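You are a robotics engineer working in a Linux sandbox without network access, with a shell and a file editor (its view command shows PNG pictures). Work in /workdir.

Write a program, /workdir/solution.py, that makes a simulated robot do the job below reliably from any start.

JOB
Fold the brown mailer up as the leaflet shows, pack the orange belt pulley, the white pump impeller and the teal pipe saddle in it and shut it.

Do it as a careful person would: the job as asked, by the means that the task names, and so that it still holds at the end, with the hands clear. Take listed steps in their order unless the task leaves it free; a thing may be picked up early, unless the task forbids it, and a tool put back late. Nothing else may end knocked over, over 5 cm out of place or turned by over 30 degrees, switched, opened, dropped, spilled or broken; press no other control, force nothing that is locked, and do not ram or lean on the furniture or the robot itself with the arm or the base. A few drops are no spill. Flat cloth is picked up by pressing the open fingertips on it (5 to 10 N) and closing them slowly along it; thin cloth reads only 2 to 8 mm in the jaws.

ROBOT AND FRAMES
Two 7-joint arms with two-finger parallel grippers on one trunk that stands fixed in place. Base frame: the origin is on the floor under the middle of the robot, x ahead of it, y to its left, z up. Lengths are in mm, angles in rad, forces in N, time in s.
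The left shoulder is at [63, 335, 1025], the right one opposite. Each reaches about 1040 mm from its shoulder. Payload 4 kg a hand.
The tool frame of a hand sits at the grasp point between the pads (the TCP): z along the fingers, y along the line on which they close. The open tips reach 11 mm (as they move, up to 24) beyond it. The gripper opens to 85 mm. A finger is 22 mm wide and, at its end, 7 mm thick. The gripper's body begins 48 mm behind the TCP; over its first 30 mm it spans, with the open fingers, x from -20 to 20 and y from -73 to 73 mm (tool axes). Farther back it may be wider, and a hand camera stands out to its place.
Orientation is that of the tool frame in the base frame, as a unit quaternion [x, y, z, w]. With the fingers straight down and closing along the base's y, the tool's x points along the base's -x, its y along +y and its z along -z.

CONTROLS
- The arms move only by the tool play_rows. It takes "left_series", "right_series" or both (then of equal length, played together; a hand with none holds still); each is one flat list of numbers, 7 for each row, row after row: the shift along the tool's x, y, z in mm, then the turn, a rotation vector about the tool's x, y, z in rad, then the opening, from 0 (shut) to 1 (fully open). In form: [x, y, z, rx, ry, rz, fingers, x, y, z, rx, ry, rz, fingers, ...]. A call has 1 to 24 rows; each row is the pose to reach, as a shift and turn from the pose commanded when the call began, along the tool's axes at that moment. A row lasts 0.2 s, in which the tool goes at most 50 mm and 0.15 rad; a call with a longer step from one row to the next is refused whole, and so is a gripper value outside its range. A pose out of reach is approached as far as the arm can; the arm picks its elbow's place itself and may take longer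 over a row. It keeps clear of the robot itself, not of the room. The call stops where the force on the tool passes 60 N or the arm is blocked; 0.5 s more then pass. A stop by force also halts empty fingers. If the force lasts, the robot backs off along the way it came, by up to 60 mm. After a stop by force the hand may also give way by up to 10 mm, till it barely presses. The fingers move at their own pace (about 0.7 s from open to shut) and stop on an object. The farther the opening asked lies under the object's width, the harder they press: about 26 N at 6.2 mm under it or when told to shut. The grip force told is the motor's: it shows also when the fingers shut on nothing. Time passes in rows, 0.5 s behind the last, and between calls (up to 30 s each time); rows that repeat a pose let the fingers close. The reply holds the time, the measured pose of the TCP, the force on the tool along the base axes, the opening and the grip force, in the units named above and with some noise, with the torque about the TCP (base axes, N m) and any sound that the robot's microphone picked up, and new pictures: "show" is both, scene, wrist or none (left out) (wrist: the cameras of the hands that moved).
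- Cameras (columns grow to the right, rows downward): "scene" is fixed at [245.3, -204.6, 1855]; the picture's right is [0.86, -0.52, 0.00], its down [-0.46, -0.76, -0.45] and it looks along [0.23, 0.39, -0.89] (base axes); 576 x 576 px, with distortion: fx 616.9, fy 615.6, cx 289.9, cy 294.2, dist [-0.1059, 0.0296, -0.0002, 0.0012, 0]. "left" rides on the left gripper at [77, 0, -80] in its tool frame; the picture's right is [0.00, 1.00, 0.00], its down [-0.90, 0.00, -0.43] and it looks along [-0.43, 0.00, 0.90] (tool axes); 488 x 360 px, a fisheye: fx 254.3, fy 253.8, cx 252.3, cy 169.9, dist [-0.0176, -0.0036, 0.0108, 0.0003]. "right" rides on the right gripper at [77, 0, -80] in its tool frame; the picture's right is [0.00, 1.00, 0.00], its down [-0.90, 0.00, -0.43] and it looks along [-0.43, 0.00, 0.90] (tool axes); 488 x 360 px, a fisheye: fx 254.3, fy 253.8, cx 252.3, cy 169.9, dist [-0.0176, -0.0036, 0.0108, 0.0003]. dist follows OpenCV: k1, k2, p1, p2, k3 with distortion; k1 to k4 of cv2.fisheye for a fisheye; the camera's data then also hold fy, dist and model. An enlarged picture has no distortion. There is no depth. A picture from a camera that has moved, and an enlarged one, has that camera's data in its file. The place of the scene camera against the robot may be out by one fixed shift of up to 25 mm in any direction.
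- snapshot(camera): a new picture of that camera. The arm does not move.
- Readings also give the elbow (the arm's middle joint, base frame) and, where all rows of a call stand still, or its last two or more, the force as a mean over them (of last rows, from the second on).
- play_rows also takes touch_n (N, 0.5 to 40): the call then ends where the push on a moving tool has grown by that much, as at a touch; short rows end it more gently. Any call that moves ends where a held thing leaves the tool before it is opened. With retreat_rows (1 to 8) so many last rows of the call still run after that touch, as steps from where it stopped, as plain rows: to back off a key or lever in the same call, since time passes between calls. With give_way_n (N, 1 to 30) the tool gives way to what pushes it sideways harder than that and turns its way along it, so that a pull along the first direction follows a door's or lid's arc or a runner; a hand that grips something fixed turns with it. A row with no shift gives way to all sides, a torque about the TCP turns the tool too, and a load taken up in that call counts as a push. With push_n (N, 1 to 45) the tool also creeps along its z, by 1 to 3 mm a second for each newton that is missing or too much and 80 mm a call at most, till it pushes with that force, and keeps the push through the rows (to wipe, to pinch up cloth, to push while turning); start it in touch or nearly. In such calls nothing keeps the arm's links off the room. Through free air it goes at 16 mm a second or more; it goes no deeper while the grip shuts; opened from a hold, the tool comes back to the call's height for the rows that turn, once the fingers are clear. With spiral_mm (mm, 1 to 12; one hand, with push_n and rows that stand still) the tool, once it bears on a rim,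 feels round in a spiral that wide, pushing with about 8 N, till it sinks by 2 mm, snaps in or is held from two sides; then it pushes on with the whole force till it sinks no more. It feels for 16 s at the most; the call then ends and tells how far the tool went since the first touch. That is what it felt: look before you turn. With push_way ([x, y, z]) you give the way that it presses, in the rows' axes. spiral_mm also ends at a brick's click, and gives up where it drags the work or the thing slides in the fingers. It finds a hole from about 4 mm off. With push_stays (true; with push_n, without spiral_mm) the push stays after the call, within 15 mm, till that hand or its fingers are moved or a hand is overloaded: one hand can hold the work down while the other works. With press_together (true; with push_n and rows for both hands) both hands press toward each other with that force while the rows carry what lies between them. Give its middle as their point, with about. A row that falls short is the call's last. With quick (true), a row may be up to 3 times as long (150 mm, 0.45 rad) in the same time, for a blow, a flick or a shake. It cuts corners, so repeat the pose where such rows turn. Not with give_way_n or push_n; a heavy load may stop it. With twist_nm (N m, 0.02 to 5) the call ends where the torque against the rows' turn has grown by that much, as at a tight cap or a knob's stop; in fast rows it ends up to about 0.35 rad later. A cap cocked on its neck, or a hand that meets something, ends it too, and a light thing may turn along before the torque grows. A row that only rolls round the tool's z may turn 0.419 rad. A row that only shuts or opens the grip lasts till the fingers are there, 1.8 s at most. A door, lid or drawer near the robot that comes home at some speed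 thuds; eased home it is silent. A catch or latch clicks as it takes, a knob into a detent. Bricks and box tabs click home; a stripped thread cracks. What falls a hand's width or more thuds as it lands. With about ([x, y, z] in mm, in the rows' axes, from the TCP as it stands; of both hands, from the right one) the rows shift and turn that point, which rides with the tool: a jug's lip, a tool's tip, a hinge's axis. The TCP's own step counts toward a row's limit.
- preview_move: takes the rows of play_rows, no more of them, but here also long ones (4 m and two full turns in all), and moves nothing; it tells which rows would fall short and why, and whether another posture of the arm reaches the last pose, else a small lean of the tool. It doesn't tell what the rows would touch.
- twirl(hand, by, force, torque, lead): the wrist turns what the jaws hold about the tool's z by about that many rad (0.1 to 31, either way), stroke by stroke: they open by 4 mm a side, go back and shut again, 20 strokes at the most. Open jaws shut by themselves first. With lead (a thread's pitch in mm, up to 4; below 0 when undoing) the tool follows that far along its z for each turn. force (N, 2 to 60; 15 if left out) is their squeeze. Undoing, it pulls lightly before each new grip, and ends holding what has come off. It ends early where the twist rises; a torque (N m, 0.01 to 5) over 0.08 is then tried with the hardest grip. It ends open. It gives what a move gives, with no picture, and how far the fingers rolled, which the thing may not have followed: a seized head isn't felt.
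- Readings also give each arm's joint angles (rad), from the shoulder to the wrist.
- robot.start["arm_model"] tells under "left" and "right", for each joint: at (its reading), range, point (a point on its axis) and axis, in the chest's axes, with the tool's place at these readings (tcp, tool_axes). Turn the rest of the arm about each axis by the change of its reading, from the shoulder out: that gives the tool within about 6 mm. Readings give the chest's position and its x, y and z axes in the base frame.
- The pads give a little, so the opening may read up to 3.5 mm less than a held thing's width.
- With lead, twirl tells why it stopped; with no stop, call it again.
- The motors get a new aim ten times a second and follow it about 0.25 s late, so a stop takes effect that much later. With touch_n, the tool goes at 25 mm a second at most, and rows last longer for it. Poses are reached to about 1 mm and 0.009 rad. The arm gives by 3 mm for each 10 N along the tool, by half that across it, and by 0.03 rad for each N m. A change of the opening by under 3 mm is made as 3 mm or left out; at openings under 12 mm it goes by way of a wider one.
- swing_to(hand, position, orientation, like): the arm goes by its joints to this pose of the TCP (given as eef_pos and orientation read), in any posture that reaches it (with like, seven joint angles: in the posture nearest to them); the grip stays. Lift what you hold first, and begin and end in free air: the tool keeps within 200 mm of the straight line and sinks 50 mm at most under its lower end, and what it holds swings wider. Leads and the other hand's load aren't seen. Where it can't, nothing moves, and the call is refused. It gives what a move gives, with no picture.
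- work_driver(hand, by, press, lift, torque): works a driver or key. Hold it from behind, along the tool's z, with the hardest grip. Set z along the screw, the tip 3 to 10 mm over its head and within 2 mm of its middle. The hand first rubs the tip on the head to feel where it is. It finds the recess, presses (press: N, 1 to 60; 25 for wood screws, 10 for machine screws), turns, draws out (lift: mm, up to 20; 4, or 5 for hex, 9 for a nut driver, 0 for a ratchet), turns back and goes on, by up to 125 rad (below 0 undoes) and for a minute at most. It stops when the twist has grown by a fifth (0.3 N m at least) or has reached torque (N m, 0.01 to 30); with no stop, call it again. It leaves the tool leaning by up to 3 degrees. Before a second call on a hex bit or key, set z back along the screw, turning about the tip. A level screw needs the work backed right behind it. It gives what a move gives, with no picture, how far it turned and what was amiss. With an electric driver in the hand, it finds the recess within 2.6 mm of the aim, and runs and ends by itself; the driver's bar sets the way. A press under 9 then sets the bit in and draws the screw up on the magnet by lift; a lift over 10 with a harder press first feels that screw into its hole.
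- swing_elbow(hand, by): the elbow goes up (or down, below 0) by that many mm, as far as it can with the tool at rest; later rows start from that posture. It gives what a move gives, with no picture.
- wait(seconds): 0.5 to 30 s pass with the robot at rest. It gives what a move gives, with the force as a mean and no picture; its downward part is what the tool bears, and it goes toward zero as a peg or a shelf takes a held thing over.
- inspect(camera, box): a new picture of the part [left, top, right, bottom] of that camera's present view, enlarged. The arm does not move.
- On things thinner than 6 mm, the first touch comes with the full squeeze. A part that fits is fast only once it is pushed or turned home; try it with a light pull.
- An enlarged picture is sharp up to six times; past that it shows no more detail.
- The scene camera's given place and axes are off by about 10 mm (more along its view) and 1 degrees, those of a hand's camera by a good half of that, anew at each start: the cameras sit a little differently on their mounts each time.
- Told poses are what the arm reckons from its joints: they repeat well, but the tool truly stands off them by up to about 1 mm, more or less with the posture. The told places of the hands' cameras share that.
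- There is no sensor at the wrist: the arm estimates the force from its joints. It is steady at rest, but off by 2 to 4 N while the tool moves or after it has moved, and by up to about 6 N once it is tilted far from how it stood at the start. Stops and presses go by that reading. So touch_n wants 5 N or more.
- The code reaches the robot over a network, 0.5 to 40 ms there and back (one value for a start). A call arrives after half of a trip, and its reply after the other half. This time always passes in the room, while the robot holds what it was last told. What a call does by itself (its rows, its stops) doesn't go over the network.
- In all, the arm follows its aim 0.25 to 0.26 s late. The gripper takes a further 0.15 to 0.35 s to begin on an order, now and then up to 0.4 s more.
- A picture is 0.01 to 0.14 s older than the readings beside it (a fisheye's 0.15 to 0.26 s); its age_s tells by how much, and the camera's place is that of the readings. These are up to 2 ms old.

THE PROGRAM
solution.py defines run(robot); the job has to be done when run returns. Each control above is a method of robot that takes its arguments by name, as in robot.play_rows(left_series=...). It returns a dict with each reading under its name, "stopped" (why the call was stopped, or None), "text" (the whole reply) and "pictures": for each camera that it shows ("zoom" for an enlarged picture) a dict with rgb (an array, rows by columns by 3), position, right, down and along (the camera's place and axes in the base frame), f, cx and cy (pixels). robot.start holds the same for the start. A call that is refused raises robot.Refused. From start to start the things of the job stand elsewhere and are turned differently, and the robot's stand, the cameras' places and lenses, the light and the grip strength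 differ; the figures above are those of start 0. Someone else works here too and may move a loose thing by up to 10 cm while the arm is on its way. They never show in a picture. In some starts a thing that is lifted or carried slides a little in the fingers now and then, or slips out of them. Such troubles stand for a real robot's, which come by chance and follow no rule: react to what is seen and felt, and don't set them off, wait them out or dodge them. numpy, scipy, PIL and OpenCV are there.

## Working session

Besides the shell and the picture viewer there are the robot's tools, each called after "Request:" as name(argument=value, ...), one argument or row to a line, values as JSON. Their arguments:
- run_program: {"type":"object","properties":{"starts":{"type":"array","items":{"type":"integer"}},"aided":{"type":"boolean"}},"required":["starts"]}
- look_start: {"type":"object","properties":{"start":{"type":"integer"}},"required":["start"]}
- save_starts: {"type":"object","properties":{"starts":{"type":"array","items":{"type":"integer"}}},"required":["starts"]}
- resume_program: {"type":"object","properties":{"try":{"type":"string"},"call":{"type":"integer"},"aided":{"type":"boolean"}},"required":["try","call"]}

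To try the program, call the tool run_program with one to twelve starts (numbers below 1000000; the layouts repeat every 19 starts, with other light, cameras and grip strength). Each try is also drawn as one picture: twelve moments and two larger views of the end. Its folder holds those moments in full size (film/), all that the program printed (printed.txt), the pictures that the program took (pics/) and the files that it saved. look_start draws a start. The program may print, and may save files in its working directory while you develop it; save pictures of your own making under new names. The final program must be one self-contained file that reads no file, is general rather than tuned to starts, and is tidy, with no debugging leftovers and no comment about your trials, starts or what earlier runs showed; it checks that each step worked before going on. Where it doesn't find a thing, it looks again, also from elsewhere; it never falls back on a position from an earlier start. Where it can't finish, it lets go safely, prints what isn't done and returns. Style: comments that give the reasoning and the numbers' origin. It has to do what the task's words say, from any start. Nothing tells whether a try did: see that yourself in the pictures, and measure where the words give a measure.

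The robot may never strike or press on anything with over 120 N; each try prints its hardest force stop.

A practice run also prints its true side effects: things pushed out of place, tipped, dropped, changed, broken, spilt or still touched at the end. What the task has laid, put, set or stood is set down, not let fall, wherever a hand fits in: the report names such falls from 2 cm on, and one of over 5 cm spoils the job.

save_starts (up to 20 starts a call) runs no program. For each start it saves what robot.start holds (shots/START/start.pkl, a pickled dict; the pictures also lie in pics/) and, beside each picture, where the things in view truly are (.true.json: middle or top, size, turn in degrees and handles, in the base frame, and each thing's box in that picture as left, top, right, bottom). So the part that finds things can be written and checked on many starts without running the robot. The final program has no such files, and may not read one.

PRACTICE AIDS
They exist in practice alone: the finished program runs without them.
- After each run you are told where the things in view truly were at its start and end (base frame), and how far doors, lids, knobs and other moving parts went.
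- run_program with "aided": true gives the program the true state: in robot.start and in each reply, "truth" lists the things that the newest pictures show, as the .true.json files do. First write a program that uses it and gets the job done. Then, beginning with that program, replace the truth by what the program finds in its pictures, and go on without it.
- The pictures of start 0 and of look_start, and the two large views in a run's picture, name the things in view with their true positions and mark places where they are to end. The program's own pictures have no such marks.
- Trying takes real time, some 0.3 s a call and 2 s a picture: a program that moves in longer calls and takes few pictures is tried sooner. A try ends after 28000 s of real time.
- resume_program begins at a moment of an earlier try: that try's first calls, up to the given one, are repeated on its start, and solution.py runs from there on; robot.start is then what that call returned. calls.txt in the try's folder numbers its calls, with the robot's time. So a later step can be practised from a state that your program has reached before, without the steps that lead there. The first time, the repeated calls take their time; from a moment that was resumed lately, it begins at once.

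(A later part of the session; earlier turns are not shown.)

```bash
cd /workdir && cat src/c_arms.py && cat dev/t1.py dev/geo.py mk.sh lg.sh dev/load.py dev/aid.py
```

```text
# ------------------------------------------------------------------ the arms

FINGER_X, FINGER_Y = 11.0, 6.6           # half width and thickness of a fingertip
OPEN = 85.0
FINGERS_DOWN = np.diag([1.0, -1.0, -1.0])


def finger_reach(gap):
    """How far the tips stand beyond the TCP: they swing on 57.5 mm links, from 11 (open) to 24."""
    return np.sqrt(57.5 ** 2 - (gap / 2 - 5.5) ** 2) - 33.2


def attitude(lean, toward, camera):
    """Tool axes of a hand that leans from upright by lean toward a heading; camera is the
    heading of its camera before it leans (degrees)."""
    return turn(heading(toward + 90) * lean * DEG) @ turn(UP * camera * DEG) @ FINGERS_DOWN


class Pose:
    """A hand's pose: the point between its fingertips' ends, its axes and the jaws' gap."""

    def __init__(self, tip, axes, gap=0.0):
        self.tip, self.axes, self.gap = np.array(tip, float), axes, float(gap)

    @property
    def tcp(self):
        return self.tip - self.axes[:, 2] * finger_reach(self.gap)

    def moved(self, shift):
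        return Pose(self.tip + shift, self.axes, self.gap)

    def back(self, distance):
        return self.moved(-distance * self.axes[:, 2])

    def jaws(self, gap):
        return Pose(self.tip, self.axes, gap)

    def raised(self, z):
        return self.moved(UP * max(0.0, z - self.tip[2]))


class Chain:
    """Kinematics of one arm, from the model that the robot gives."""

    def __init__(self, start, hand):
        model = start["arm_model"][hand]
        chest, at = np.array(start["chest axes"]).T, np.array(start["chest position"])
        self.side = SIDE[hand]
        self.zero = np.array(model["at"])
        self.points = np.array(model["point"]) @ chest.T + at
        self.axes = np.array([unit(chest @ a) for a in model["axis"]])
        self.tcp = chest @ model["tcp"] + at
        self.tool = Rotation.from_matrix(chest @ np.array(model["tool_axes"]).T).as_matrix()

    def posture(self, pose, swivel):
        """Joint angles for a pose, with the elbow swivelled outward from the top by so many
        degrees. Each pair of joints points one link: upper arm, forearm, hand."""
        shoulder, elbow, wrist = self.points[1::2]
        upper, fore, hand = (np.linalg.norm(v) for v in (elbow - shoulder, wrist - elbow, self.tcp - wrist))
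        reach = pose.tcp - hand * pose.axes[:, 2] - shoulder
        distance, line = np.linalg.norm(reach), unit(reach)
        along = min(upper, (distance ** 2 + upper ** 2 - fore ** 2) / (2 * distance))
        aside = turn(line * self.side * swivel * DEG) @ unit(UP - line * line[2])
        first = line * along + aside * np.sqrt(upper ** 2 - along ** 2)
        links = [(-self.axes[2], first), (-self.axes[4], reach - first), (self.tool[:, 2], pose.axes[:, 2])]
        links = [link for link in links for _ in range(2)] + [(self.tool[:, 0], pose.axes[:, 0])]
        R, turns = np.eye(3), []
        for axis, (link, goal) in zip(self.axes, links):
            a, b = np.cross(axis, link), np.cross(axis, R.T @ goal)
            turns.append(np.arctan2(axis @ np.cross(a, b), a @ b))
            R = R @ turn(axis * turns[-1])
        return (self.zero + turns + np.pi) % (2 * np.pi) - np.pi


class Hands:
    """Moves both hands through poses given in the base frame."""

    def __init__(self, robot):
        self.robot = robot
        self.now = robot.start
        self.aim = {}
        for hand in SIDE:
            self.take_reading(hand, self.now[f"{hand}_grip_width"])

    def call(self, control, **arguments):
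        reply = getattr(self.robot, control)(**arguments)
        if "left_eef_pos" in reply:
            self.now = reply
        return reply

    def measured(self, hand, gap=None):
        axes = Rotation.from_quat(self.now[f"{hand}_orientation"]).as_matrix()
        gap = min(OPEN, self.now[f"{hand}_grip_width"]) if gap is None else gap
        return Pose(self.now[f"{hand}_eef_pos"] + axes[:, 2] * finger_reach(gap), axes, gap)

    def take_reading(self, hand, gap):
        self.aim[hand] = self.measured(hand, min(gap, OPEN))

    def rows_through(self, ways, step):
        """Poses 0.2 s apart along the ways, which the hands follow in step with each other."""
        rows = {hand: [] for hand in ways}
        last = {hand: self.aim[hand] for hand in ways}
        for i in range(max(map(len, ways.values()))):
            goal = {hand: way[min(i, len(way) - 1)] for hand, way in ways.items()}
            twist = {hand: turn_of(last[hand].axes.T @ goal[hand].axes) for hand in ways}
            n = int(np.ceil(max(max(np.linalg.norm(goal[h].tip - last[h].tip) / step,
                                    np.linalg.norm(twist[h]) / 0.13,
                                    abs(goal[h].gap - last[h].gap) / 20, 0.5) for h in ways)))
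            for hand in ways:
                a, b = last[hand], goal[hand]
                rows[hand] += [Pose(a.tip + (b.tip - a.tip) * k, a.axes @ turn(twist[hand] * k),
                                    a.gap + (b.gap - a.gap) * k) for k in np.arange(1, n + 1) / n]
            last = goal
        return rows

    def go(self, ways, step=30.0, loose=False, **options):
        """Follow ways ({hand: [poses]}) at step mm a row. True if a touch ended the move.
        Loose moves fold card between open jaws, where it may come and go as it likes."""
        rows = self.rows_through(ways, step)
        while any(rows.values()):
            series = {}
            for hand, poses in rows.items():
                base = self.aim[hand]
                series[f"{hand}_series"] = [
                    float(x) for p in poses[:24]
                    for x in (*base.axes.T @ (p.tcp - base.tcp), *turn_of(base.axes.T @ p.axes),
                              p.gap / OPEN)]
            reply = self.call("play_rows", **series, **options)
            stopped = reply["stopped"] or "".join(
                line for line in reply["text"].split("\n") if "out of reach" in line)
            if not stopped:
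                self.aim.update({hand: poses[:24][-1] for hand, poses in rows.items()})
                rows = {hand: poses[24:] for hand, poses in rows.items()}
                continue
            row = re.search(r"row (\d+)", stopped)
            done = int(row.group(1)) if row else 1
            for hand, poses in rows.items():
                self.take_reading(hand, poses[:done][-1].gap)
            if "touch_n" in options and "as much as was asked" in stopped:
                return True
            if not (loose and "left the tool" in stopped):
                raise Trouble(stopped)
            rows = self.rows_through({hand: poses[done - 1:] for hand, poses in rows.items()}, step)
        return False

    def move(self, hand, *poses, **options):
        return self.go({hand: list(poses)}, **options)

    def wait(self, seconds):
        self.call("wait", seconds=seconds)

    @staticmethod
    def lean_and_camera(hand, axes):
        """Undo attitude(). The last joint's stop lies where the camera faces the arm's own
        outer side and the robot, so the camera's heading is counted from there."""
        tilt = np.cross(UP, -axes[:, 2])
        lean = tilt * np.arctan2(np.linalg.norm(tilt), -axes[2, 2]) / max(np.linalg.norm(tilt), 1e-9)
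        x = turn(-lean) @ axes[:, 0]
        camera = np.arctan2(x[1], x[0]) / DEG
        return lean, SIDE[hand] * ((SIDE[hand] * camera + 135) % 360 - 135)

    def flight(self, hand, start, goal):
        """Poses on the straight line from start to goal that turn the wrist the way round it can."""
        (lean0, camera0), (lean1, camera1) = (self.lean_and_camera(hand, p.axes) for p in (start, goal))
        rows = max(np.linalg.norm(goal.tip - start.tip) / 40,
                   (np.linalg.norm(lean1 - lean0) + abs(camera1 - camera0) * DEG) / 0.13, 1)
        return [Pose(start.tip + (goal.tip - start.tip) * k,
                     turn(lean0 + (lean1 - lean0) * k) @ attitude(0, 0, camera0 + (camera1 - camera0) * k),
                     start.gap + (goal.gap - start.gap) * k)
                for k in np.linspace(0, 1, int(np.ceil(rows)) + 1)]

    def over(self, hand, goal, height):
        """Up to a height, across, and down to the goal."""
        return self.flight(hand, self.aim[hand].raised(height), goal.raised(height)) + [goal]

    def fly(self, goals, height):
        self.go({hand: self.over(hand, goal, height) for hand, goal in goals.items()}, step=42.0)

    def swing(self, hand, pose, swivel=20.0):
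        """Go to a pose by the joints, into the posture with the elbow up and a little outward."""
        like = Chain(self.robot.start, hand).posture(pose, swivel)
        self.call("swing_to", hand=hand, position=pose.tcp.tolist(),
                  orientation=Rotation.from_matrix(pose.axes).as_quat().tolist(), like=like.tolist())
        self.take_reading(hand, self.aim[hand].gap)
        self.move(hand, pose)
exec(open('dev/load.py').read())
np.set_printoptions(precision=2)
b=Mailer([445,158,740],-90)
for hand,s in SIDE.items():
    c=Chain(MODEL,hand)
    for cam in (1,-1):
      for sw in (0,30):
        for ta in (0,125):
            R,t=b.bent({'back':90,'tuck':ta}).frame('tuck'); z=-s*b.axes[:,0]; x=cam*R[:,1]
            P=Pose(b.bent({'back':90,'tuck':ta}).on('tuck',s*48,TUCK_V+41),np.array([x,np.cross(z,x),z]).T)
            q=c.posture(P,sw); tcp,Rr,pts=forward(c,q); print(hand,cam,sw,ta,q,np.linalg.norm(tcp-P.tcp).round(),np.linalg.norm(turn_of(Rr.T@P.axes)).round(2),pts[3].round())

# ---- dev: collision model
def hand_spheres(P):
    w=P.gap; t=finger_reach(w); S=[]
    def seg(a,b,r,n):
        for k in np.linspace(0,1,n): S.append((*(np.array(a,float)*(1-k)+np.array(b,float)*k),r))
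    a=np.arctan2(37,44)-np.arcsin((w/2-5.5)/57.5)
    dy,dz=30.6+31.5*np.cos(a)+4.1*np.sin(a),-83.5+31.5*np.sin(a)-4.1*np.cos(a)
    for s in (1,-1):
        for x in (-7.7,0,7.7): seg((x,s*(w/2+3.3),t-3.3),(x,s*(w/2+3.3),t-37),3.3,8)
        for x in (-7,7):
            seg((x,s*(w/2+7.5),t-44.5),(x,s*(w/2+25.5),t-51),6.5,4)
            seg((x,s*(w/2+25.5),t-51),(x,s*dy,dz),7,7)
        for x in (-13.5,13.5): seg((x,s*(w/2+7.5),t-44.5),(x,s*13.2,-77.5),6,8)
        seg((0,s*dy,dz),(0,s*30,-84),10,4)
        seg((0,s*15,-63),(0,s*24,-85),16,3)
    seg((0,0,-108),(0,0,-140),38,3); seg((0,0,-170),(0,0,-310),44,6)
    seg((83,0,-92),(83,0,-92),21,1); seg((65,0,-105),(40,0,-115),12,3)
    seg((55,-28,-165),(55,28,-165),23,4); seg((-45,0,-125),(-45,0,-125),20,1)
    S=np.array(S); return S[:,:3]@P.axes.T+P.tcp,S[:,3],S[:,2]>t-38
def hh_dist(A,B):
    a,ra,_=hand_spheres(A); b,rb,_=hand_spheres(B)
    return (np.linalg.norm(a[:,None]-b[None],axis=2)-ra[:,None]-rb[None]).min()
def hm_dist(P,m,skip=(),table=True):
    """least clearance of hand to panels; pads are ignored for panels in skip"""
    c,r,pad=hand_spheres(P); out={}
    for n in PANELS:
        R,t=m.frame(n); l=(c-t)@R; poly=np.array(PANELS[n][3],np.float32)
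        d2=np.array([max(0,-cv2.pointPolygonTest(poly,(float(x),float(y)),True)) for x,y in l[:,:2]])
        d=np.hypot(d2,np.maximum(0,np.abs(l[:,2])-1.5))-r
        if n in skip: d=d[~pad]
        out[n]=d.min()
    out['table']=(c[:,2]-r-m.origin[2])[~pad].min()
    return out
def worst(d,n=2): return ' '.join('%s %.0f'%(k,v) for k,v in sorted(d.items(),key=lambda x:x[1])[:n])
def draw(m,poses,size=420,az=-60,el=25,scale=1.0,centre=(0,20,90)):
    view=m.axes@np.array([np.cos(el*DEG)*np.cos(az*DEG),np.cos(el*DEG)*np.sin(az*DEG),np.sin(el*DEG)])
    ex=unit(np.cross(UP,view)); ey=np.cross(view,ex); c0=m.at(*centre)
    pr=lambda P:np.stack([(P-c0)@ex*scale+size/2,size/2-(P-c0)@ey*scale],-1)
    im=np.full((size,size,3),235,np.uint8); zb=np.full((size,size),-1e9); yy,xx=np.mgrid[:size,:size]
    X=(xx-size/2)/scale; Y=(size/2-yy)/scale
    for n in PANELS:
        o=m.outline(n); nn=m.frame(n)[0][:,2]; k=np.zeros((size,size),np.uint8); q=pr(o).round().astype(np.int32)
        cv2.fillPoly(k,[q],1); cv2.polylines(k,[q],True,2)
        den=nn@view; den=den if abs(den)>0.02 else 0.02
        z=np.clip(((o[0]-c0)@nn-X*(ex@nn)-Y*(ey@nn))/den,((o-c0)@view).min(),((o-c0)@view).max()); ok=(k>0)&(z>zb); zb[ok]=z[ok]
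        im[ok]=np.array([110,160,210])*(0.6+0.4*abs(nn@unit([0.3,-0.4,0.8]))); im[ok&(k==2)]=(20,40,80)
    for P,col in zip(poses,((200,120,60),(60,160,60))):
        c,r,pad=hand_spheres(P)
        for ci,ri in zip(c,r):
            d=ri*ri-(X-(ci-c0)@ex)**2-(Y-(ci-c0)@ey)**2; z=np.sqrt(np.maximum(d,0)); ok=(d>0)&(z+(ci-c0)@view>zb)
            zb[ok]=(z+(ci-c0)@view)[ok]; im[ok]=np.array(col)*(0.5+0.5*z[ok]/ri)[:,None]
    return im
def forward(c,q):
    R,t,points=np.eye(3),np.zeros(3),[]
    for point,axis,angle in zip(c.points,c.axes,q-c.zero):
        points.append(R@point+t); R=R@turn(axis*angle); t=points[-1]-R@point
    return R@c.tcp+t,R@c.tool,np.array(points)
#!/bin/bash
cat src/[a-y]_*.py dev/model.py dev/geo.py dev/aid.py "$@" > solution.py; python3 -m py_compile solution.py
#!/bin/bash
d=$(ls -d runs/* | tail -1); echo $d $(date +%T)
if [ "$1" = s ]; then sed -E 's/ (rfe|rbe|lfe|lbe|ro|lo|rt|lt|ri|li)[=~][0-9]+//g' $d/log.txt | cut -c1-300; else cut -c1-300 $d/log.txt; fi
import glob
for f in sorted(glob.glob('src/[a-y]_*.py'))+['dev/model.py','dev/geo.py']: exec(compile(open(f).read(),f,'exec'))
import pickle,json,time,sys
np.set_printoptions(precision=1, suppress=True, linewidth=200)

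# ---- dev: truth and logging
import pickle
np.set_printoptions(precision=1, suppress=True, linewidth=200)
LOG=open('log.txt','w')
def log(*a): print(*a,file=LOG,flush=True)
def short_name(n):
    n=n.replace('brown mailer ','')
    return {'front wall':'front','back wall':'back','tuck flap':'tuck'}.get(n,n.replace('lid wing','wing').replace('outer wall','outer').replace('wall top','top').replace('inner wall','inner'))
class Spy:
    def __init__(s,robot,n0=0):
        s.r=robot; s.Refused=robot.Refused; s.start=dict(robot.start); s.T={}; s.seen=set(); s.n=n0; s.last=robot.start; s.minhh=1e9; s.minq=(9,''); s.minel=1e9
        if 'arm_model' not in s.start: s.start.update(MODEL)
        s.note(s.start)
    def note(s,r):
        if r.get('truth'): s.seen=set()
        for t in r.get('truth') or []: s.T[short_name(t['name'])]=t; s.seen.add(short_name(t['name']))
        if 'left_eef_pos' in r:
            s.last=r; P=[]
            for h in SIDE:
                ax=Rotation.from_quat(r[h+'_orientation']).as_matrix(); g=min(85,r[h+'_grip_width'])
                P.append(Pose(r[h+'_eef_pos']+ax[:,2]*finger_reach(g),ax,g))
                q=np.array(r[h+'_joint angles']); lim=np.array(MODEL['arm_model'][h]['range'])
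                mg=np.minimum(q-lim[:,0],lim[:,1]-q); s.minq=min(s.minq,(mg.min(),h[0]+str(mg.argmin()+1))); s.minel=min(s.minel,r[h+'_elbow'][2])
            s.P=P; s.minhh=min(s.minhh,hh_dist(*P))
            ex=[x for x in r['text'].split('\n') if not x.startswith(('clock','left_','right_','chest','left joints','right joints')) and 'as much as was asked' not in x]
            if ex: log('   #%d'%s.n,' '.join(ex)[:230])
        return r
    def __getattr__(s,name):
        def f(**k):
            s.n+=1
            return s.note(getattr(s.r,name)(**k))
        return f
    def mailer(s):
        T=s.T; m=T['brown mailer']; A={n:T[n]['now'] for n in CREASES if n in T}
        return Mailer([m['centre'][0],m['centre'][1],740.],m['yaw'],A)
    def st(s,tag,ref=None):
        m=s.mailer(); t=s.T['brown mailer']; ref=ref or m
        ab=lambda n:''.join(w[0] for w in n.split()) if ' ' in n else n
        a=' '.join('%s%s%.0f'%(ab(n),'=' if n in s.seen else '~',v) for n,v in m.angles.items() if abs(v)>1.5)
        hs=' '.join('%s%s f%s g%.0f'%(h[0].upper(),(m.axes.T@(P.tip-m.origin)).round(0).astype(int).tolist(),(m.axes.T@s.last[h+'_force']).round(0).astype(int).tolist(),s.last[h+'_grip_width']) for h,P in zip(SIDE,s.P)).replace(', ',',')
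        log('#%d'%s.n,tag,'|',a,'|',[int(x) for x in t['centre']],int(t['yaw']),t['tilt'],'|',hs,'| hh%.0f q%.2f%s el%.0f'%(s.minhh,*s.minq,s.minel))
        s.minhh=1e9; s.minq=(9,''); s.minel=1e9
```

```bash
cd /workdir && cat dev/p0.py; cat dev/e5.py dev/e7.py
```

```text
# ---- dev: prototype helpers
class Proto:
    def __init__(s,robot,n0=0,gaps=None):
        s.spy=Spy(robot,n0); s.h=Hands(s.spy); s.st=s.spy.st
        for k,g in (gaps or {}).items(): s.h.take_reading(k,g)
        if 'brown mailer' not in s.spy.T: s.spy.snapshot(camera='scene')
        s.see()
    def see(s): s.box=s.spy.mailer(); return s.box
    def att(s,lean,toward,camera,box=None):
        y=(box or s.box).yaw; return attitude(lean,toward+y,camera+y)
    def pose(s,p,lean=0,toward=0,camera=90,gap=0,box=None):
        return Pose((box or s.box).at(*p),s.att(lean,toward,camera,box),gap)
    def shot(s,*cams):
        for c in cams or ('scene',): s.spy.snapshot(camera=c)
def hinged(pose,point,axis,deg):
    R=turn(np.array(axis)*deg*DEG); return Pose(point+R@(pose.tip-point),R@pose.axes,pose.gap)
def wall_axes(box,a,side):
    """fingers along a front wall standing at a degrees, leaning sideways in its plane; camera to the left"""
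    d=box.axes@np.array([0,-np.cos(a*DEG),np.sin(a*DEG)]); u=box.axes[:,0]
    z=-(d*np.cos(side*DEG)+u*np.sin(side*DEG)); x=-(u*np.cos(side*DEG)-d*np.sin(side*DEG))
    return np.array([x,np.cross(z,x),z]).T
def tip_against(point,normal,axes,gap=0):
    """closed fingertip whose foremost corner/edge along normal lies at point"""
    off=sum(axes[:,i]*np.clip(4*(axes[:,i]@normal),-1,1)*w for i,w in ((0,FINGER_X),(1,FINGER_Y)))
    reach=abs(axes[:,0]@normal)*FINGER_X+abs(axes[:,1]@normal)*FINGER_Y
    return Pose(point-off-normal*(reach-off@normal),axes,gap)
def mir(hand,a): return a if hand=='right' else 180-a
def hold_chain(p,hand,gap=85):
    s=SIDE[hand]; hold=p.pose((s*175,18,3),camera=90,gap=gap)
    p.h.fly({hand:hold.back(15)},930); p.h.move(hand,hold.back(-8),step=5); p.st('hold')
def ear(p,hand,wall,top=150,w=4,z=14,r=38):
    h=p.h; s=SIDE[hand]; b=p.see(); name=f'{hand} {wall} ear'; sv=1 if wall=='back' else -1
    A=p.att(55,mir(hand,0),90)
    def at(a):
        m=b.bent({name:a}); n=m.frame(name)[0][:,2]
        return tip_against(m.on(name,s*(EAR_U+r),sv*(FLOOR_V+z),-1.5),n,A)
    out=b.axes[:,0]*s
    a00=b.angles[name]-20; s0=at(a00); h.fly({hand:s0.moved(out*45+UP*15)},830)
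    h.move(hand,s0,step=15)
    for a0,a1 in ((a00,100),(100,top)):
        h.move(hand,*[at(a) for a in span(a0,a1,10)],step=10); p.st(name+' %d'%a1)
    h.wait(w)
    h.move(hand,*[at(a) for a in span(top,65,10)],at(65).moved(out*50+UP*15),step=10); p.st('rel')
def side(p,hand,shots=False,nudge=True):
    h=p.h; s=SIDE[hand]; o=OTHER[hand]; b=p.see()
    grip=p.pose((-s*45,-FLOOR_V,38),18,mir(o,0),mir(o,0),gap=64)
    h.fly({o:grip.back(50)},860); h.move(o,grip,step=15); h.move(o,*[grip.jaws(g) for g in (50,40,30,20,10,0,0,0)]); p.st('pinched')
    grip=grip.jaws(0)
    if nudge:
        T=lambda v,z:p.pose((s*50,v,z),20,mir(hand,0),90)
        h.fly({hand:T(165,175)},1000); h.move(hand,T(110,195),T(40,205),step=20); p.st('nudged'); h.move(hand,T(100,200),T(100,260),step=20); p.st('unnudged')
        h.fly({hand:p.pose((s*262,0,200),20,mir(hand,0),-90)},1000)
    roll=lambda a:hinged(grip,b.at(-s*FLOOR_U,0,1.5),-s*b.axes[:,1],a)
    def P(u,z,lean,gap):
        A=p.att(lean,mir(hand,0),-90); m=b.axes@np.array([-s*np.cos(lean*DEG),0,np.sin(lean*DEG)])
        return Pose(b.at(s*u,0,z)+m*gap/2,A,gap)
    h.go({o:[roll(12)],hand:h.over(hand,P(262,12,55,0),850)},step=40); p.st('lifted')
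    h.move(hand,P(212,12,55,0),step=15); p.st('under')
    h.go({o:[roll(6),roll(0).moved(-UP*1)],hand:[P(205,25,55,0),P(190,35,55,0)]},step=8); p.st('down')
    h.move(hand,P(165,42,55,0),P(140,44,55,0),P(124,40,55,0),step=8); p.st('raised')
    h.move(hand,*[P(124-g*0.3,40,55,g) for g in (10,20,30,40,50,60,64,64)],step=8); p.st('opened')
    h.move(hand,P(91,45,55,64),step=6,loose=True); p.st('up')
    if shots: p.shot(hand)
    h.move(hand,P(91,42,25,60),step=6,loose=True); p.st('25')
    h.move(hand,P(91,38,0,52),step=6,loose=True); p.st('0')
    if shots: p.shot(hand)
    h.move(hand,P(91,30,0,48),*[P(90.5,30,0,g) for g in (42,36,30,30)],step=6,loose=True); p.st('g30')
    h.move(hand,*[P(90,z,0,g) for g,z in ((26,32),(22,33),(18,34),(18,34))],step=6,loose=True); p.st('g18')
    h.move(hand,*[P(90,35,0,g) for g in (14,14,14)],step=6,loose=True); p.st('g14')
    q=P(90,35,0,10).jaws(0); h.move(hand,q,q,q,q,loose=True); p.st('shut')
    if shots: p.shot(hand)
    h.move(hand,q.jaws(30),q.jaws(30),q.jaws(30),q.jaws(30).back(60)); p.st('open')
    h.move(o,grip.jaws(30),grip.jaws(30),grip.jaws(30),grip.jaws(30).back(60)); p.st('free')
def hold_chain2(p,hand,u=192):
    s=SIDE[hand]; hold=p.pose((s*u,0,3),camera=mir(hand,0),gap=60)
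    p.h.fly({hand:hold.back(15)},930); p.h.move(hand,hold.back(-8),step=5); p.st('hold')
def overbend(p,wall,top,A,u,w=3,r=52):
    h=p.h; b=p.see(); sv=1 if wall=='back' else -1
    def at(a):
        m=b.bent({wall:a}); return tip_against(m.on(wall,u,sv*(FLOOR_V+r),-1.5),m.frame(wall)[0][:,2],A)
    a0=b.angles[wall]-14
    h.fly({'right':at(a0).back(70)},900); h.move('right',at(a0),step=15); p.st('pre')
    for a0,a1 in ((a0,90),(90,130),(130,145),(145,top)):
        h.move('right',*[at(a) for a in span(a0,a1,8)],step=10); p.st(wall+'%d'%a1)
    h.wait(w); p.shot()
    h.move('right',*[at(a) for a in span(top,70,8)],at(70).back(70),step=10); p.st('rel')
def park(p,hand,camera=None):
    h=p.h; s=SIDE[hand]; q=h.now[hand+'_joint angles']
    at=p.box.at(s*330,-20,230)
    h.move(hand,Pose(h.aim[hand].tip,h.aim[hand].axes,h.aim[hand].gap).raised(at[2]-60),Pose(at,h.aim[hand].axes,h.aim[hand].gap),step=42)
    h.swing(hand,Pose(at,p.att(0,0,mir(hand,0) if camera is None else camera),0)); log(q,h.now[hand+'_joint angles'])
def ear_pinch(p,o):
    h=p.h; b=p.see(); s=SIDE[o]
    G=lambda z,g:p.pose((s*85.5,1.5,z),12,-90,-90,gap=g)
    h.fly({o:G(110,30)},900); h.move(o,G(26,30),step=15); h.move(o,G(26,0),G(26,0),G(26,0),G(26,0)); p.st('ears pinched'); p.shot(o)
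    for z in (18,10,4):
        h.move(o,G(z,0),step=3,loose=True); p.st('drag%d'%z)
    p.shot(o)
    return G(6,0)
def side2(p,hand,grip):
    h=p.h; s=SIDE[hand]; o=OTHER[hand]; b=p.see()
    roll=lambda a:hinged(grip,b.at(-s*FLOOR_U,0,1.5),-s*b.axes[:,1],a)
    def P(u,z,lean,gap):
        A=p.att(lean,mir(hand,0),-90); A=turn(b.axes[:,0]*10*DEG)@A; m=b.axes@np.array([-s*np.cos(lean*DEG),0,np.sin(lean*DEG)])
        return Pose(b.at(s*u,-3,z)+m*gap/2,A,gap)
    h.go({o:[roll(12)],hand:h.over(hand,P(262,12,55,0),850)},step=40); p.st('lifted')
    h.move(hand,P(212,12,55,0),step=15); p.st('under')
    h.go({o:[roll(6),roll(0).moved(-UP*2)],hand:[P(205,25,55,0),P(190,35,55,0)]},step=8); p.st('down')
    h.move(hand,P(165,42,55,0),P(140,44,55,0),P(124,40,55,0),step=8); p.st('raised')
    k=dict(step=6,loose=True)
    h.move(hand,*[P(124-g*0.3,40,55,g) for g in (10,20,30,40,50,60,64,64)],**k); p.st('opened')
    h.move(hand,P(91,45,55,64),**k); p.st('up')
    h.move(hand,P(91,42,25,60),**k); p.st('25')
    h.move(hand,P(91,38,0,52),**k); p.st('0')
    h.move(hand,P(91,30,0,48),*[P(90.5,30,0,g) for g in (42,36,30,30)],**k); p.st('g30')
    h.move(hand,*[P(90,z,0,g) for g,z in ((26,28),(22,26),(18,24),(18,24))],**k); p.st('g18')
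    h.move(hand,*[P(90,22,0,g) for g in (14,14,14)],**k); p.st('g14')
    q=P(90,22,0,10).jaws(0); h.move(hand,q,q,q,q,**k); p.st('shut')
    p.shot(hand)
    h.move(hand,q.jaws(30),q.jaws(30),q.jaws(30),q.jaws(30).back(80),**k); p.st('open')
    h.move(o,grip.jaws(30),grip.jaws(30),grip.jaws(30),grip.jaws(30).back(90)); p.st('free')
def hold_chain3(p,hand,u=190):
    s=SIDE[hand]; hold=p.pose((s*u,0,3),camera=mir(hand,0),gap=76)
    p.h.fly({hand:hold.back(15)},930); p.h.move(hand,hold.back(-12),step=5); p.st('hold')
def overbend2(p,top,u=0,w=3,r=78):
    h=p.h; b=p.see(); wall='back'
    def at(a):
        A=p.att(np.interp(a,[70,140],[55,0]),42,90)
        m=b.bent({wall:a}); return tip_against(m.on(wall,u,FLOOR_V+r,-1.5),m.frame(wall)[0][:,2],A)
    a0=b.angles[wall]-12
    side=b.axes@[150,0,10]; h.fly({'right':at(a0).moved(side)},900); h.move('right',at(a0),step=25); p.st('pre')
    for a0,a1 in ((a0,90),(90,130),(130,150),(150,top-6),(top-6,top)):
        h.move('right',*[at(a) for a in span(a0,a1,8)],step=10); p.st(wall+'%d'%a1)
    h.wait(w); p.shot()
    h.move('right',*[at(a) for a in span(top,75,8)],at(75).moved(side),step=10); p.st('rel')
def side3(p,hand,grip,shots=False,first=True):
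    h=p.h; s=SIDE[hand]; o=OTHER[hand]; b=p.see(); k=dict(loose=True)
    roll=lambda a:hinged(grip,b.at(-s*FLOOR_U,0,1.5),-s*b.axes[:,1],a)
    def A(lean): return turn(b.axes[:,0]*np.interp(lean,[0,55],[12,0])*DEG)@p.att(lean,mir(hand,0),-90)
    def P(u,z,lean,gap):
        m=b.axes@np.array([-s*np.cos(lean*DEG),0,np.sin(lean*DEG)])
        return Pose(b.at(s*u,0,z)+m*gap/2,A(lean),gap)
    def on(ro,rt,ri,r,lean):
        m=b.bent({f'{hand} outer':ro,f'{hand} top':rt,f'{hand} inner':ri}); n=f'{hand} inner'
        return tip_against(m.on(n,s*(INNER_U+r),0,-1.5),m.frame(n)[0][:,2],A(lean))
    def Q(ro,r,gap,lean,off=2.7):
        return P(FLOOR_U+r*np.cos(ro*DEG)+off*np.sin(ro*DEG),1.5+r*np.sin(ro*DEG)-off*np.cos(ro*DEG),lean,gap)
    if first:
        h.go({o:[roll(12)],hand:h.over(hand,P(262,12,55,0),850)},step=40); p.st('lifted')
        h.move(hand,P(212,12,55,0),step=15); p.st('under')
        h.go({o:[roll(6),roll(0).moved(-UP*1)],hand:[P(210,35,55,0),on(20,12,10,50,55)]},step=8); p.st('down')
        h.move(hand,*[on(*q) for q in ((35,15,12,49,55),(50,19,15,48,55),(70,24,19,46,55),(90,30,24,45,55))],step=12); p.st('up')
        h.move(hand,*[on(*q) for q in ((90,50,40,44,40),(90,65,52,44,25),(90,80,62,44,15))],step=10); p.st('pre')
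        h.wait(3)
        h.move(hand,*[on(*q) for q in ((90,65,52,44,25),(90,50,40,44,40),(75,40,35,44,55))],P(130,125,55,0),step=15); p.st('back')
        h.move(hand,P(185,125,55,0),Q(28,120,64,55),step=20); p.st('away')
    h.move(hand,Q(30,80,70,55),Q(35,52,70,55),step=10,**k); p.st('touch')
    h.move(hand,*[Q(a,50,70,55) for a in (45,55,65)],step=8,**k); p.st('65')
    h.move(hand,*[Q(a,48,70,50) for a in (75,85,91)],step=8,**k); p.st('90')
    if shots: p.shot(hand)
    h.move(hand,Q(91,44,64,25),step=8,**k); p.st('l25')
    h.move(hand,Q(91,38,56,0),step=8,**k); p.st('l0')
    if shots: p.shot(hand)
    h.move(hand,*[Q(90,z,g,0) for g,z in ((50,32),(44,27),(44,27))],step=6,**k); p.st('g44')
    h.move(hand,*[Q(90,z,g,0) for g,z in ((36,25),(30,24),(30,24))],step=6,**k); p.st('g30')
    h.move(hand,*[P(90,z,0,g) for g,z in ((26,24),(22,23),(18,22),(18,22))],step=6,**k); p.st('g18')
    h.move(hand,*[P(90,22,0,g) for g in (14,14,14)],step=6,**k); p.st('g14')
    q=P(90,22,0,10).jaws(0); h.move(hand,q,q,q,q,**k); p.st('shut')
    if shots: p.shot(hand)
    h.move(hand,q.jaws(30),q.jaws(30),q.jaws(30),q.jaws(30).back(80),**k); p.st('open')
    h.move(o,grip.jaws(30),grip.jaws(30),grip.jaws(30),grip.jaws(30).back(60),**k); p.st('free')
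def pinch_front(p,o):
    h=p.h; b=p.see(); s=SIDE[o]
    grip=p.pose((s*45,-FLOOR_V,38),18,mir(o,0),mir(o,0),gap=40)
    h.fly({o:grip.back(50)},860); h.move(o,grip,step=15); h.move(o,*[grip.jaws(g) for g in (30,20,10,0,0,0)]); p.st('pinched')
    return grip.jaws(0)
def press_top(p,hand):
    h=p.h; b=p.see(); s=SIDE[hand]
    A=turn(b.axes[:,0]*12*DEG)@p.att(0,0,-90)
    T=lambda z:Pose(b.at(s*84,-5,z),A,0)
    h.move(hand,T(100),T(100),T(100),T(78),loose=True); h.move(hand,T(62),T(62),step=3,loose=True); p.st('pressed')
    h.move(hand,T(130),loose=True); p.st('off')
def wing(p,hand,top=165,d=38,r=42,give=14):
    h=p.h; s=SIDE[hand]; b=p.see(); name=f'{hand} wing'
    def at(a):
        A=p.att(55,mir(hand,np.interp(a,[0,90,160],[20,0,-15])),-90)
        m=b.bent({name:a,'lid':b.angles['lid']+np.interp(a,[0,30,90,160],[0,10,0,-give])}); n=m.frame(name)[0][:,2]
        return tip_against(m.on(name,s*(WING_U+r),LID_V+d,-1.5),n,A)
    out=b.axes[:,0]*s
    s0=at(-25); h.fly({hand:s0.moved(out*60)},900)
    h.move(hand,s0,step=15)
    for a0,a1 in ((-25,40),(40,100),(100,140),(140,top)):
        h.move(hand,*[at(a) for a in span(a0,a1,10)],step=10); p.st(name+' %d'%a1)
    h.wait(6)
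    h.move(hand,*[at(a) for a in span(top,65,10)],at(65).moved(out*50+UP*15),step=10); p.st('rel')
def close(p,hand,u=-30):
    h=p.h; o=OTHER[hand]; s=SIDE[hand]; b=p.see(); k=dict(loose=True)
    hold=h.aim[o]
    def at(th,ta):
        phi=th+ta; lean=np.interp(phi,[0,168],[0,-25]); A=turn(b.axes[:,0]*-lean*DEG)@p.att(15,mir(hand,0),mir(hand,0))
        m=b.bent({'lid':th+90-b.angles['back'],'tuck':ta}); r=44+6.6*np.clip((90-phi-lean)/15,-1,1)
        return tip_against(m.on('tuck',s*u,TUCK_V+r,-1.5),m.frame('tuck')[0][:,2],A)
    h.fly({hand:at(-12,0)},1010)
    for qs in (((0,0),(12,3),(25,5),(38,5),(50,5),(62,5),(75,5),(88,5)),((88,20),(87,40)),((86,55),(85,65)),((76,66),),((66,72),),((56,82),),((48,95),),((43,108),(43,118)),((50,118),(57,116),(62,114))):
        h.move(hand,*[at(*q) for q in qs],step=8); p.st(str(qs[-1]))
    p.shot(hand)
    h.move(hand,h.aim[hand].moved(b.axes@[0,-15,5]),h.aim[hand].moved(b.axes@[0,-15,70]),step=10,**k); p.st('off')
    def top(th):
        m=b.bent({'lid':th+90-b.angles['back']}); return tip_against(m.on('lid',s*u,LID_V+85,-1.5),m.frame('lid')[0][:,2],p.att(15,mir(hand,0),mir(hand,0)))
    h.move(hand,top(45),step=20)
    for a in (70,80,90,94):
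        h.move(hand,top(a),step=6); p.st('top%d'%a)
    h.wait(10)
    h.move(hand,top(90).moved(UP*60),step=8); p.st('rel')
    h.move(o,hold.back(80)); h.wait(10); p.st('end'); p.shot(hand,'scene')
def hold_side(p,o):
    h=p.h; s=SIDE[o]; p.see()
    hold=p.pose((s*92,0,69),30,mir(o,0),mir(o,180))
    h.fly({o:hold.back(40)},900); h.move(o,hold.moved(UP*6),step=15); h.move(o,hold.moved(-UP*17),step=5); p.st('held')
def run(robot):
    p=Proto(robot); h=p.h; EDGE=316
    for hand,s in SIDE.items(): h.swing(hand,Pose([420,-s*250+100,1000],attitude(0,0,s*60),0))
    p.see()
    cage=lambda u,z,box=None:{hand:p.pose((s*u,124.5,z),camera=90,box=box) for hand,s in SIDE.items()}
    h.fly(cage(138,15),860)
    h.go({k:[v,cage(123.5,-1.5)[k]] for k,v in cage(138,-1.5).items()},step=5); p.st('caged')
    b0=p.box; goal=np.array([EDGE+120-24,160,740.])
    way=[cage(123.5,-1.5,Mailer(b0.origin+(goal-b0.origin)*k,b0.yaw+(-90-b0.yaw)*k)) for k in np.linspace(0,1,11)]
    h.go({k:[w[k] for w in way] for k in SIDE},step=10); p.st('dragged'); p.see()
    h.go({k:[v,v.moved(UP*60)] for k,v in cage(130,0).items()},step=20)
    hold=p.pose((-30,0,3),camera=90)
    A=wall_axes(p.box,65,12); n=p.box.bent({'front':65}).frame('front')[0][:,2]; d=p.box.axes@np.array([0,-np.cos(65*DEG),np.sin(65*DEG)])
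    def lift(a,deep,gap,off=0):
        e=p.box.bent({'front':a}).on('front',35,-120,-1.5)
        return Pose(e-d*deep+n*(gap/2-off),A,gap)
    h.fly({'right':lift(0,13,50,7).back(40),'left':hold.back(10)},830); p.st('ready')
    h.move('left',hold.back(-6),step=5)
    h.move('right',lift(0,13,50,7),lift(0,13,50,0),step=8); p.st('under'); p.shot('scene','right')
    for a0,a1 in ((0,20),(20,45),(45,65)):
        h.move('right',*[lift(a,np.interp(a,[0,65],[13,32]),np.interp(a,[0,65],[50,16])) for a in span(a0,a1,6)],step=8); p.st('lift%d'%a1)
    h.move('right',lift(65,32,0,-1.5),step=3); h.move('right',*[h.aim['right']]*3); p.st('pinch'); p.shot('scene','right')
    h.move('left',h.aim['left'].back(90)); p.st('off')
def run(robot):
    p=Proto(robot,21,{'right':0,'left':0}); h=p.h
    b0=p.box; grip=h.aim['right']; f0=b0.angles['front']
    b=Mailer([360,160,740],-90,b0.angles)
    R=b.axes@b0.axes.T; grip=Pose(b.origin+R@(grip.tip-b0.origin),R@grip.axes,0)
    hold=p.pose((-35,240,6),25,170,90,box=b)
    h.fly({'left':hold.back(15)},830)
    h.move('right',grip,step=12); p.st('carried')
    h.move('left',hold.moved(-UP*9),step=5); p.st('hold')
    ax=-b.axes[:,0]
    def walk(phi,psi): return hinged(hinged(grip,b.at(0,-FLOOR_V,1.5),ax,psi-phi-f0),b.at(0,FLOOR_V,1.5),ax,phi)
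    for a0,a1 in ((0,15),(15,30),(30,60),(60,90),(90,120),(120,139)):
        h.move('right',*[walk(a,f0+0.38*a) for a in span(a0,a1,6)],step=10); p.st('walk%d'%a1)
    p.shot('scene')
    h.wait(15); p.st('w15')
    h.move('right',*[walk(a,f0+0.38*139) for a in span(139,84,6)],step=10); p.st('back84')
    h.move('left',h.aim['left'].back(30),h.aim['left'].back(30).moved([0,200,100])); p.st('off')
    h.move('right',*[walk(a,np.interp(a,[0,84],[85,f0+0.38*139])) for a in span(84,0,6)],step=10); p.st('down')
    h.move('right',h.aim['right'].moved([80,0,0]),step=12); p.st('carried')
    h.move('right',*[hinged(h.aim['right'],b.at(0,-FLOOR_V+80,1.5),ax,a) for a in (-10,-20,-30,-40)],step=12); p.st('relax')
    h.move('right',h.aim['right'].jaws(30),h.aim['right'].jaws(30),h.aim['right'].jaws(30).back(60)); p.st('free')
    p.shot('scene')
```

```bash
cd /workdir && cat dev/model.py; echo; cat dev/e20.py dev/e21.py dev/cam.py cat.py; python3 dev/t1.py; ls runs/051 runs/051/*|head -50; ls start0/pics; cat shots/15/pics/*scene*.true.json | head -c 3000
```

```text
MODEL={'arm_model': {'left': {'at': [-0.19565, 0.44436, -0.65939, 1.5029, 0.27768, 1.28945, 2.64784], 'range': [[-3.05433, 3.05433], [-2.19911, 2.19911], [-3.05433, 3.05433], [0.03491, 2.53073], [-3.05433, 3.05433], [-2.04204, 2.04204], [-3.05433, 3.05433]], 'point': [[60.0, 330.0, -128.4], [59.0, 335.3, 0.0], [146.4, 359.1, 189.9], [232.7, 371.1, 381.6], [406.5, 270.5, 325.3], [496.0, 222.1, 295.9], [495.9, 222.0, 128.5]], 'axis': [[0.0, 0.0, -1.0], [-0.1944, 0.9809, 0.0], [0.4217, 0.0836, 0.9029], [0.3888, 0.8829, -0.2634], [0.8458, -0.4554, -0.2778], [0.4741, 0.8805, -0.0001], [-0.0001, 0.0, -1.0]], 'slides': [False, False, False, False, False, False, False], 'tcp': [495.9, 222.0, -13.6], 'tool_axes': [[-1.0, 0.0002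, 0.0001], [0.0002, 1.0, 0.0], [-0.0001, 0.0, -1.0]]}, 'right': {'at': [-0.08063, 0.525, -0.68626, 1.37061, 0.33179, 1.35944, 2.53265], 'range': [[-3.05433, 3.05433], [-2.19911, 2.19911], [-3.05433, 3.05433], [0.03491, 2.53073], [-3.05433, 3.05433], [-2.04204, 2.04204], [-3.05433, 3.05433]], 'point': [[60.0, -330.0, -128.4], [59.6, -335.4, 0.0], [164.2, -350.2, 182.1], [266.2, -353.5, 366.1], [430.5, -232.0, 324.8], [515.5, -172.7, 302.8], [515.8, -172.6, 135.3]], 'axis': [[0.0, 0.0, 1.0], [0.0806, 0.9967, 0.0], [-0.4996, 0.0404, -0.8653], [-0.4842, 0.8153, 0.3176], [-0.8033, -0.558, 0.2079], [-0.5707, 0.8212, -0.0011], [-0.0022, -0.0002, 1.0]], 'slides': [False, False, False, False, False, False, False], 'tcp': [516.1, -172.5, -6.7], 'tool_axes': [[-1.0, 0.0015, -0.0022], [0.0015, 1.0, 0.0002], [0.0022, 0.0002, -1.0]]}}, 'chest axes': [[1.0, 0.0, 0.0], [0.0, 1.0, 0.0], [0.0, 0.0, 1.0]], 'chest position': [0.0, -0.1, 1024.8]}

def run(robot):
    p=Proto(robot,145,{'right':0,'left':30}); h=p.h; k=dict(loose=True); b=p.box
    h.fly({'left':p.pose((-300,0,200),0,0,-90)},930)
    park(p,'right',90); park(p,'left',-90)
    grip=pinch_front(p,'right')
    side3(p,'left',grip)
    press_top(p,'left'); p.shot()
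    h.fly({'left':p.pose((-300,0,200),0,0,-90)},930)
    grip=pinch_front(p,'right')
    wing(p,'left'); p.shot()
    h.move('right',grip.jaws(30),grip.jaws(30),grip.jaws(30),grip.jaws(30).back(60),**k)
    park(p,'left',90); h.fly({'right':p.pose((300,0,200),0,0,-90)},930)
    grip=pinch_front(p,'left')
    wing(p,'right')
    h.move('left',grip.jaws(30),grip.jaws(30),grip.jaws(30),grip.jaws(30).back(60),**k)
    park(p,'right',90); park(p,'left',90); p.shot(); p.st('end')
def run(robot):
    p=Proto(robot,213,{'right':0,'left':0}); h=p.h; h.aim['left']=h.aim['left'].moved(-UP*12)
    close(p,'right',0)
import numpy as np, cv2
def project(pic, P):
    P=np.asarray(P,float)-pic['position']
    x,y,z=P@pic['right'],P@pic['down'],P@pic['along']
    m=pic.get('model'); fx=pic['f']; fy=pic.get('fy',fx)
    if m=='fisheye':
        r=np.hypot(x,y)+1e-9; t=np.arctan2(r,z); k=pic['dist']; t2=t*t
        s=t*(1+t2*(k[0]+t2*(k[1]+t2*(k[2]+t2*k[3]))))/r
        a,b=x*s,y*s
    else:
        a,b=x/z,y/z
        if m=='radial':
            k=pic['dist']; r2=a*a+b*b; s=1+r2*(k[0]+r2*(k[1]+r2*k[4]))
            a,b=a*s+2*k[2]*a*b+k[3]*(r2+2*a*a), b*s+k[2]*(r2+2*b*b)+2*k[3]*a*b
    return np.stack([a*fx+pic['cx'],b*fy+pic['cy']],-1)
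def ortho(pic,O,ex,ey,xr,yr,s):
    xs=np.arange(xr[0],xr[1],1/s); ys=np.arange(yr[1],yr[0],-1/s)
    X,Y=np.meshgrid(xs,ys)
    uv=project(pic,O+X[...,None]*ex+Y[...,None]*ey).astype(np.float32)
    return cv2.remap(pic['rgb'],uv[...,0],uv[...,1],cv2.INTER_CUBIC)
def grid(im,xr,yr,s,st=10,lab=20):
    im=im.copy(); ov=im.copy()
    for x in range(int(np.ceil(xr[0]/st)*st),int(xr[1]),st):
        c=int((x-xr[0])*s); cv2.line(ov,(c,0),(c,im.shape[0]),(0,255,255),1)
    for y in range(int(np.ceil(yr[0]/st)*st),int(yr[1]),st):
        c=int((yr[1]-y)*s); cv2.line(ov,(0,c),(im.shape[1],c),(0,255,255),1)
    im=cv2.addWeighted(im,0.8,ov,0.2,0)
    for x in range(int(np.ceil(xr[0]/lab)*lab),int(xr[1]),lab):
        cv2.putText(im,str(x),(int((x-xr[0])*s),12),0,0.4,(255,255,0),1)
    for y in range(int(np.ceil(yr[0]/lab)*lab),int(yr[1]),lab):
        cv2.putText(im,str(y),(0,int((yr[1]-y)*s)),0,0.4,(255,255,0),1)
    return im
import sys,glob,cv2,numpy as np
# usage: cat.py run pattern cols size
run=sys.argv[1]
if run=='-': run=sorted(glob.glob('runs/*'))[-1]
elif not run.startswith('runs'): run=glob.glob('runs/%03d_*'%int(run))[0]
fs=sorted(sum([glob.glob(f'{run}/pics/{p}.png') for p in sys.argv[2].split(',')],[]))
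cols=int(sys.argv[3]); w=int(sys.argv[4])
ims=[]
for f in fs:
    im=cv2.imread(f); im=(255*(im/255.)**0.75).astype(np.uint8); im=cv2.resize(im,(w,int(w*im.shape[0]/im.shape[1])),interpolation=cv2.INTER_AREA if w<im.shape[1] else cv2.INTER_CUBIC); cv2.putText(im,f.split('/')[-1][:-4],(5,15),0,0.5,(0,255,255),1); ims.append(im)
h=max(i.shape[0] for i in ims); ims=[cv2.copyMakeBorder(i,0,h-i.shape[0],0,0,0) for i in ims]
while len(ims)%cols: ims.append(ims[0]*0)
cv2.imwrite('pics/v.png',np.vstack([np.hstack(ims[i:i+cols]) for i in range(0,len(ims),cols)])); print(len(fs))
right 1 0 0 [ 0.25  1.01 -0.    1.83 -1.81  1.5   2.84] 6.0 0.0 [ 406. -247. 1250.]
right 1 0 125 [ 0.27  1.15 -0.    1.88 -1.84  1.54 -1.07] 6.0 0.0 [ 431. -233. 1198.]
right 1 30 0 [-0.13  1.11 -0.58  1.83 -1.59  1.03  2.9 ] 8.0 0.0 [ 431. -385. 1216.]
right 1 30 125 [-0.1   1.24 -0.53  1.88 -1.64  1.07 -0.99] 8.0 0.0 [ 454. -374. 1165.]
right -1 0 0 [ 0.25  1.01 -0.    1.83 -1.81  1.5  -0.3 ] 6.0 0.0 [ 406. -247. 1250.]
right -1 0 125 [ 0.27  1.15 -0.    1.88 -1.84  1.54  2.07] 6.0 0.0 [ 431. -233. 1198.]
right -1 30 0 [-0.13  1.11 -0.58  1.83 -1.59  1.03 -0.24] 8.0 0.0 [ 431. -385. 1216.]
right -1 30 125 [-0.1   1.24 -0.53  1.88 -1.64  1.07  2.16] 8.0 0.0 [ 454. -374. 1165.]
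left 1 0 0 [ 2.7   2.11  3.14  1.71 -1.98  1.41 -0.36] 979.0 0.0 [-260.  161.  810.]
left 1 0 125 [ 2.67  1.98  3.14  1.77 -2.03  1.47  1.99] 949.0 0.0 [-276.  140.  857.]
left 1 30 0 [ 2.34  2.01 -2.56  1.71 -2.26  1.79 -0.59] 975.0 0.0 [-195.   45.  848.]
left 1 30 125 [ 2.32  1.89 -2.61  1.77 -2.32  1.85  1.73] 945.0 0.0 [-201.   26.  895.]
left -1 0 0 [ 2.7   2.11  3.14  1.71 -1.98  1.41  2.78] 979.0 0.0 [-260.  161.  810.]
left -1 0 125 [ 2.67  1.98  3.14  1.77 -2.03  1.47 -1.15] 949.0 0.0 [-276.  140.  857.]
left -1 30 0 [ 2.34  2.01 -2.56  1.71 -2.26  1.79  2.55] 975.0 0.0 [-195.   45.  848.]
left -1 30 125 [ 2.32  1.89 -2.61  1.77 -2.32  1.85 -1.41] 945.0 0.0 [-201.   26.  895.]
000_left.json
000_left.png
000_right.json
000_right.png
000_scene.json
000_scene.png
{"time_s": 0.0, "things": [{"name": "brown mailer", "centre": [479.0, 160.0, 741.0], "size": [176.0, 103.0, 3.0], "yaw": -87.0, "tilt": 0, "foot_top_z": [740.0, 743.0], "box": [173, 302, 291, 385]}, {"name": "orange belt pulley", "centre": [561.0, -141.0, 752.0], "size": [46.0, 46.0, 16.0], "yaw": -89.0, "tilt": 0, "foot_top_z": [744.0, 760.0], "box": [406, 329, 436, 358]}, {"name": "brown mailer inside", "top": [483.0, 160.0, 743.0], "size": [132.0, 76.0], "yaw": -87.0}, {"name": "white pump impeller", "centre": [631.0, -139.0, 752.0], "size": [48.0, 48.0, 16.0], "yaw": -89.0, "tilt": 0, "foot_top_z": [744.0, 760.0], "box": [413, 290, 442, 319]}, {"name": "teal pipe saddle", "centre": [701.0, -137.0, 752.0], "size": [52.0, 23.0, 16.0], "yaw": -89.0, "tilt": 0, "foot_top_z": [744.0, 760.0], "box": [419, 259, 451, 278]}, {"name": "brown mailer left outer wall", "centre": [472.0, 282.0, 741.0], "moves": "turns", "axis": [1.0, 0.06, 0.0], "pivot": [474.0, 248.0, 741.0], "now": -0.0, "shut_open": [90.0, 0.0],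 "box": [133, 295, 190, 361]}, {"name": "brown mailer left back ear", "centre": [556.0, 272.0, 741.0], "handles": [[552.0, 289.0, 741.0]], "moves": "turns", "axis": [1.0, 0.06, 0.0], "pivot": [560.0, 250.0, 741.0], "now": 0.0, "shut_open": [90.0, 0.0], "box": [167, 267, 197, 301]}, {"name": "brown mailer back wall", "centre": [564.0, 165.0, 741.0], "moves": "turns", "axis": [0.06, -1.0, 0.0], "pivot": [530.0, 163.0, 741.0], "now": -0.0, "shut_open": [90.0, 0.0], "box": [191, 271, 299, 324]}, {"name": "brown mailer left wall top", "centre": [469.0, 320.0, 741.0], "moves": "turns", "axis": [1.0, 0.06, 0.0], "pivot": [470.0, 316.0, 741.0], "now": -0.0, "shut_open": [90.0, 0.0], "box": [131, 298, 151, 350]}, {"name": "brown mailer left front ear", "centre": [389.0, 262.0, 741.0], "handles": [[391.0, 279.0, 741.0]], "moves": "turns", "axis": [1.0, 0.06, 0.0], "pivot": [388.0, 240.0, 741.0], "now": -0.0, "shut_open": [90.0, 0.0], "box": [139, 358, 175, 400]}, {"name": "brown mailer front wall", "centre": [394.0, 155.0, 741.0], "moves": "turns", "axis": [-0.06, 1.0, 0.0], "pivot": [428.0, 157.0, 741.0], "now": 0.0, "shut_open": [90.0, 0.0], "box": [163, 361, 275, 425]}, {"name": "grey order tray", "centre": [631.0, -139.0, 744.0], "size": [90.0, 220.0, 8.0], "yaw": -89.0, "tilt": 0, "foot_top_z": [740.0, 748.0], "box": [389, 242, 464, 373]}, {"name": "brown mailer left inner wall", "centre": [467.0, 356.0, 741.0], "handles": [[466.0, 382.0, 741.0]], "moves": "turns", "axis": [1.0, 0.06, 0.0], "pivot": [469.0, 323.0, 741.0], "now": -0.0, "shut_open": [90.0, 0.0], "box": [95, 289, 147, 349]}, {"name": "brown mailer right inner wall", "centre": [491.0, -36.0, 741.0], "handles": [[492.0, -62.0, 741.0]], "moves": "turns", "axis": [-1.0, -0.06, 0.0], "pivot": [489.0, -3.0, 741.0], "now":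 -0.0, "shut_open": [90.0, 0.0], "box": [323, 336, 373, 400]}, {"name": "brown mailer left lid wing", "centre": [642.0, 272.0, 741.0], "handles": [[649.0, 298.0, 741.0]], "movls: cannot access 'runs/051': No such file or directory
ls: cannot access 'runs/051/*': No such file or directory
```

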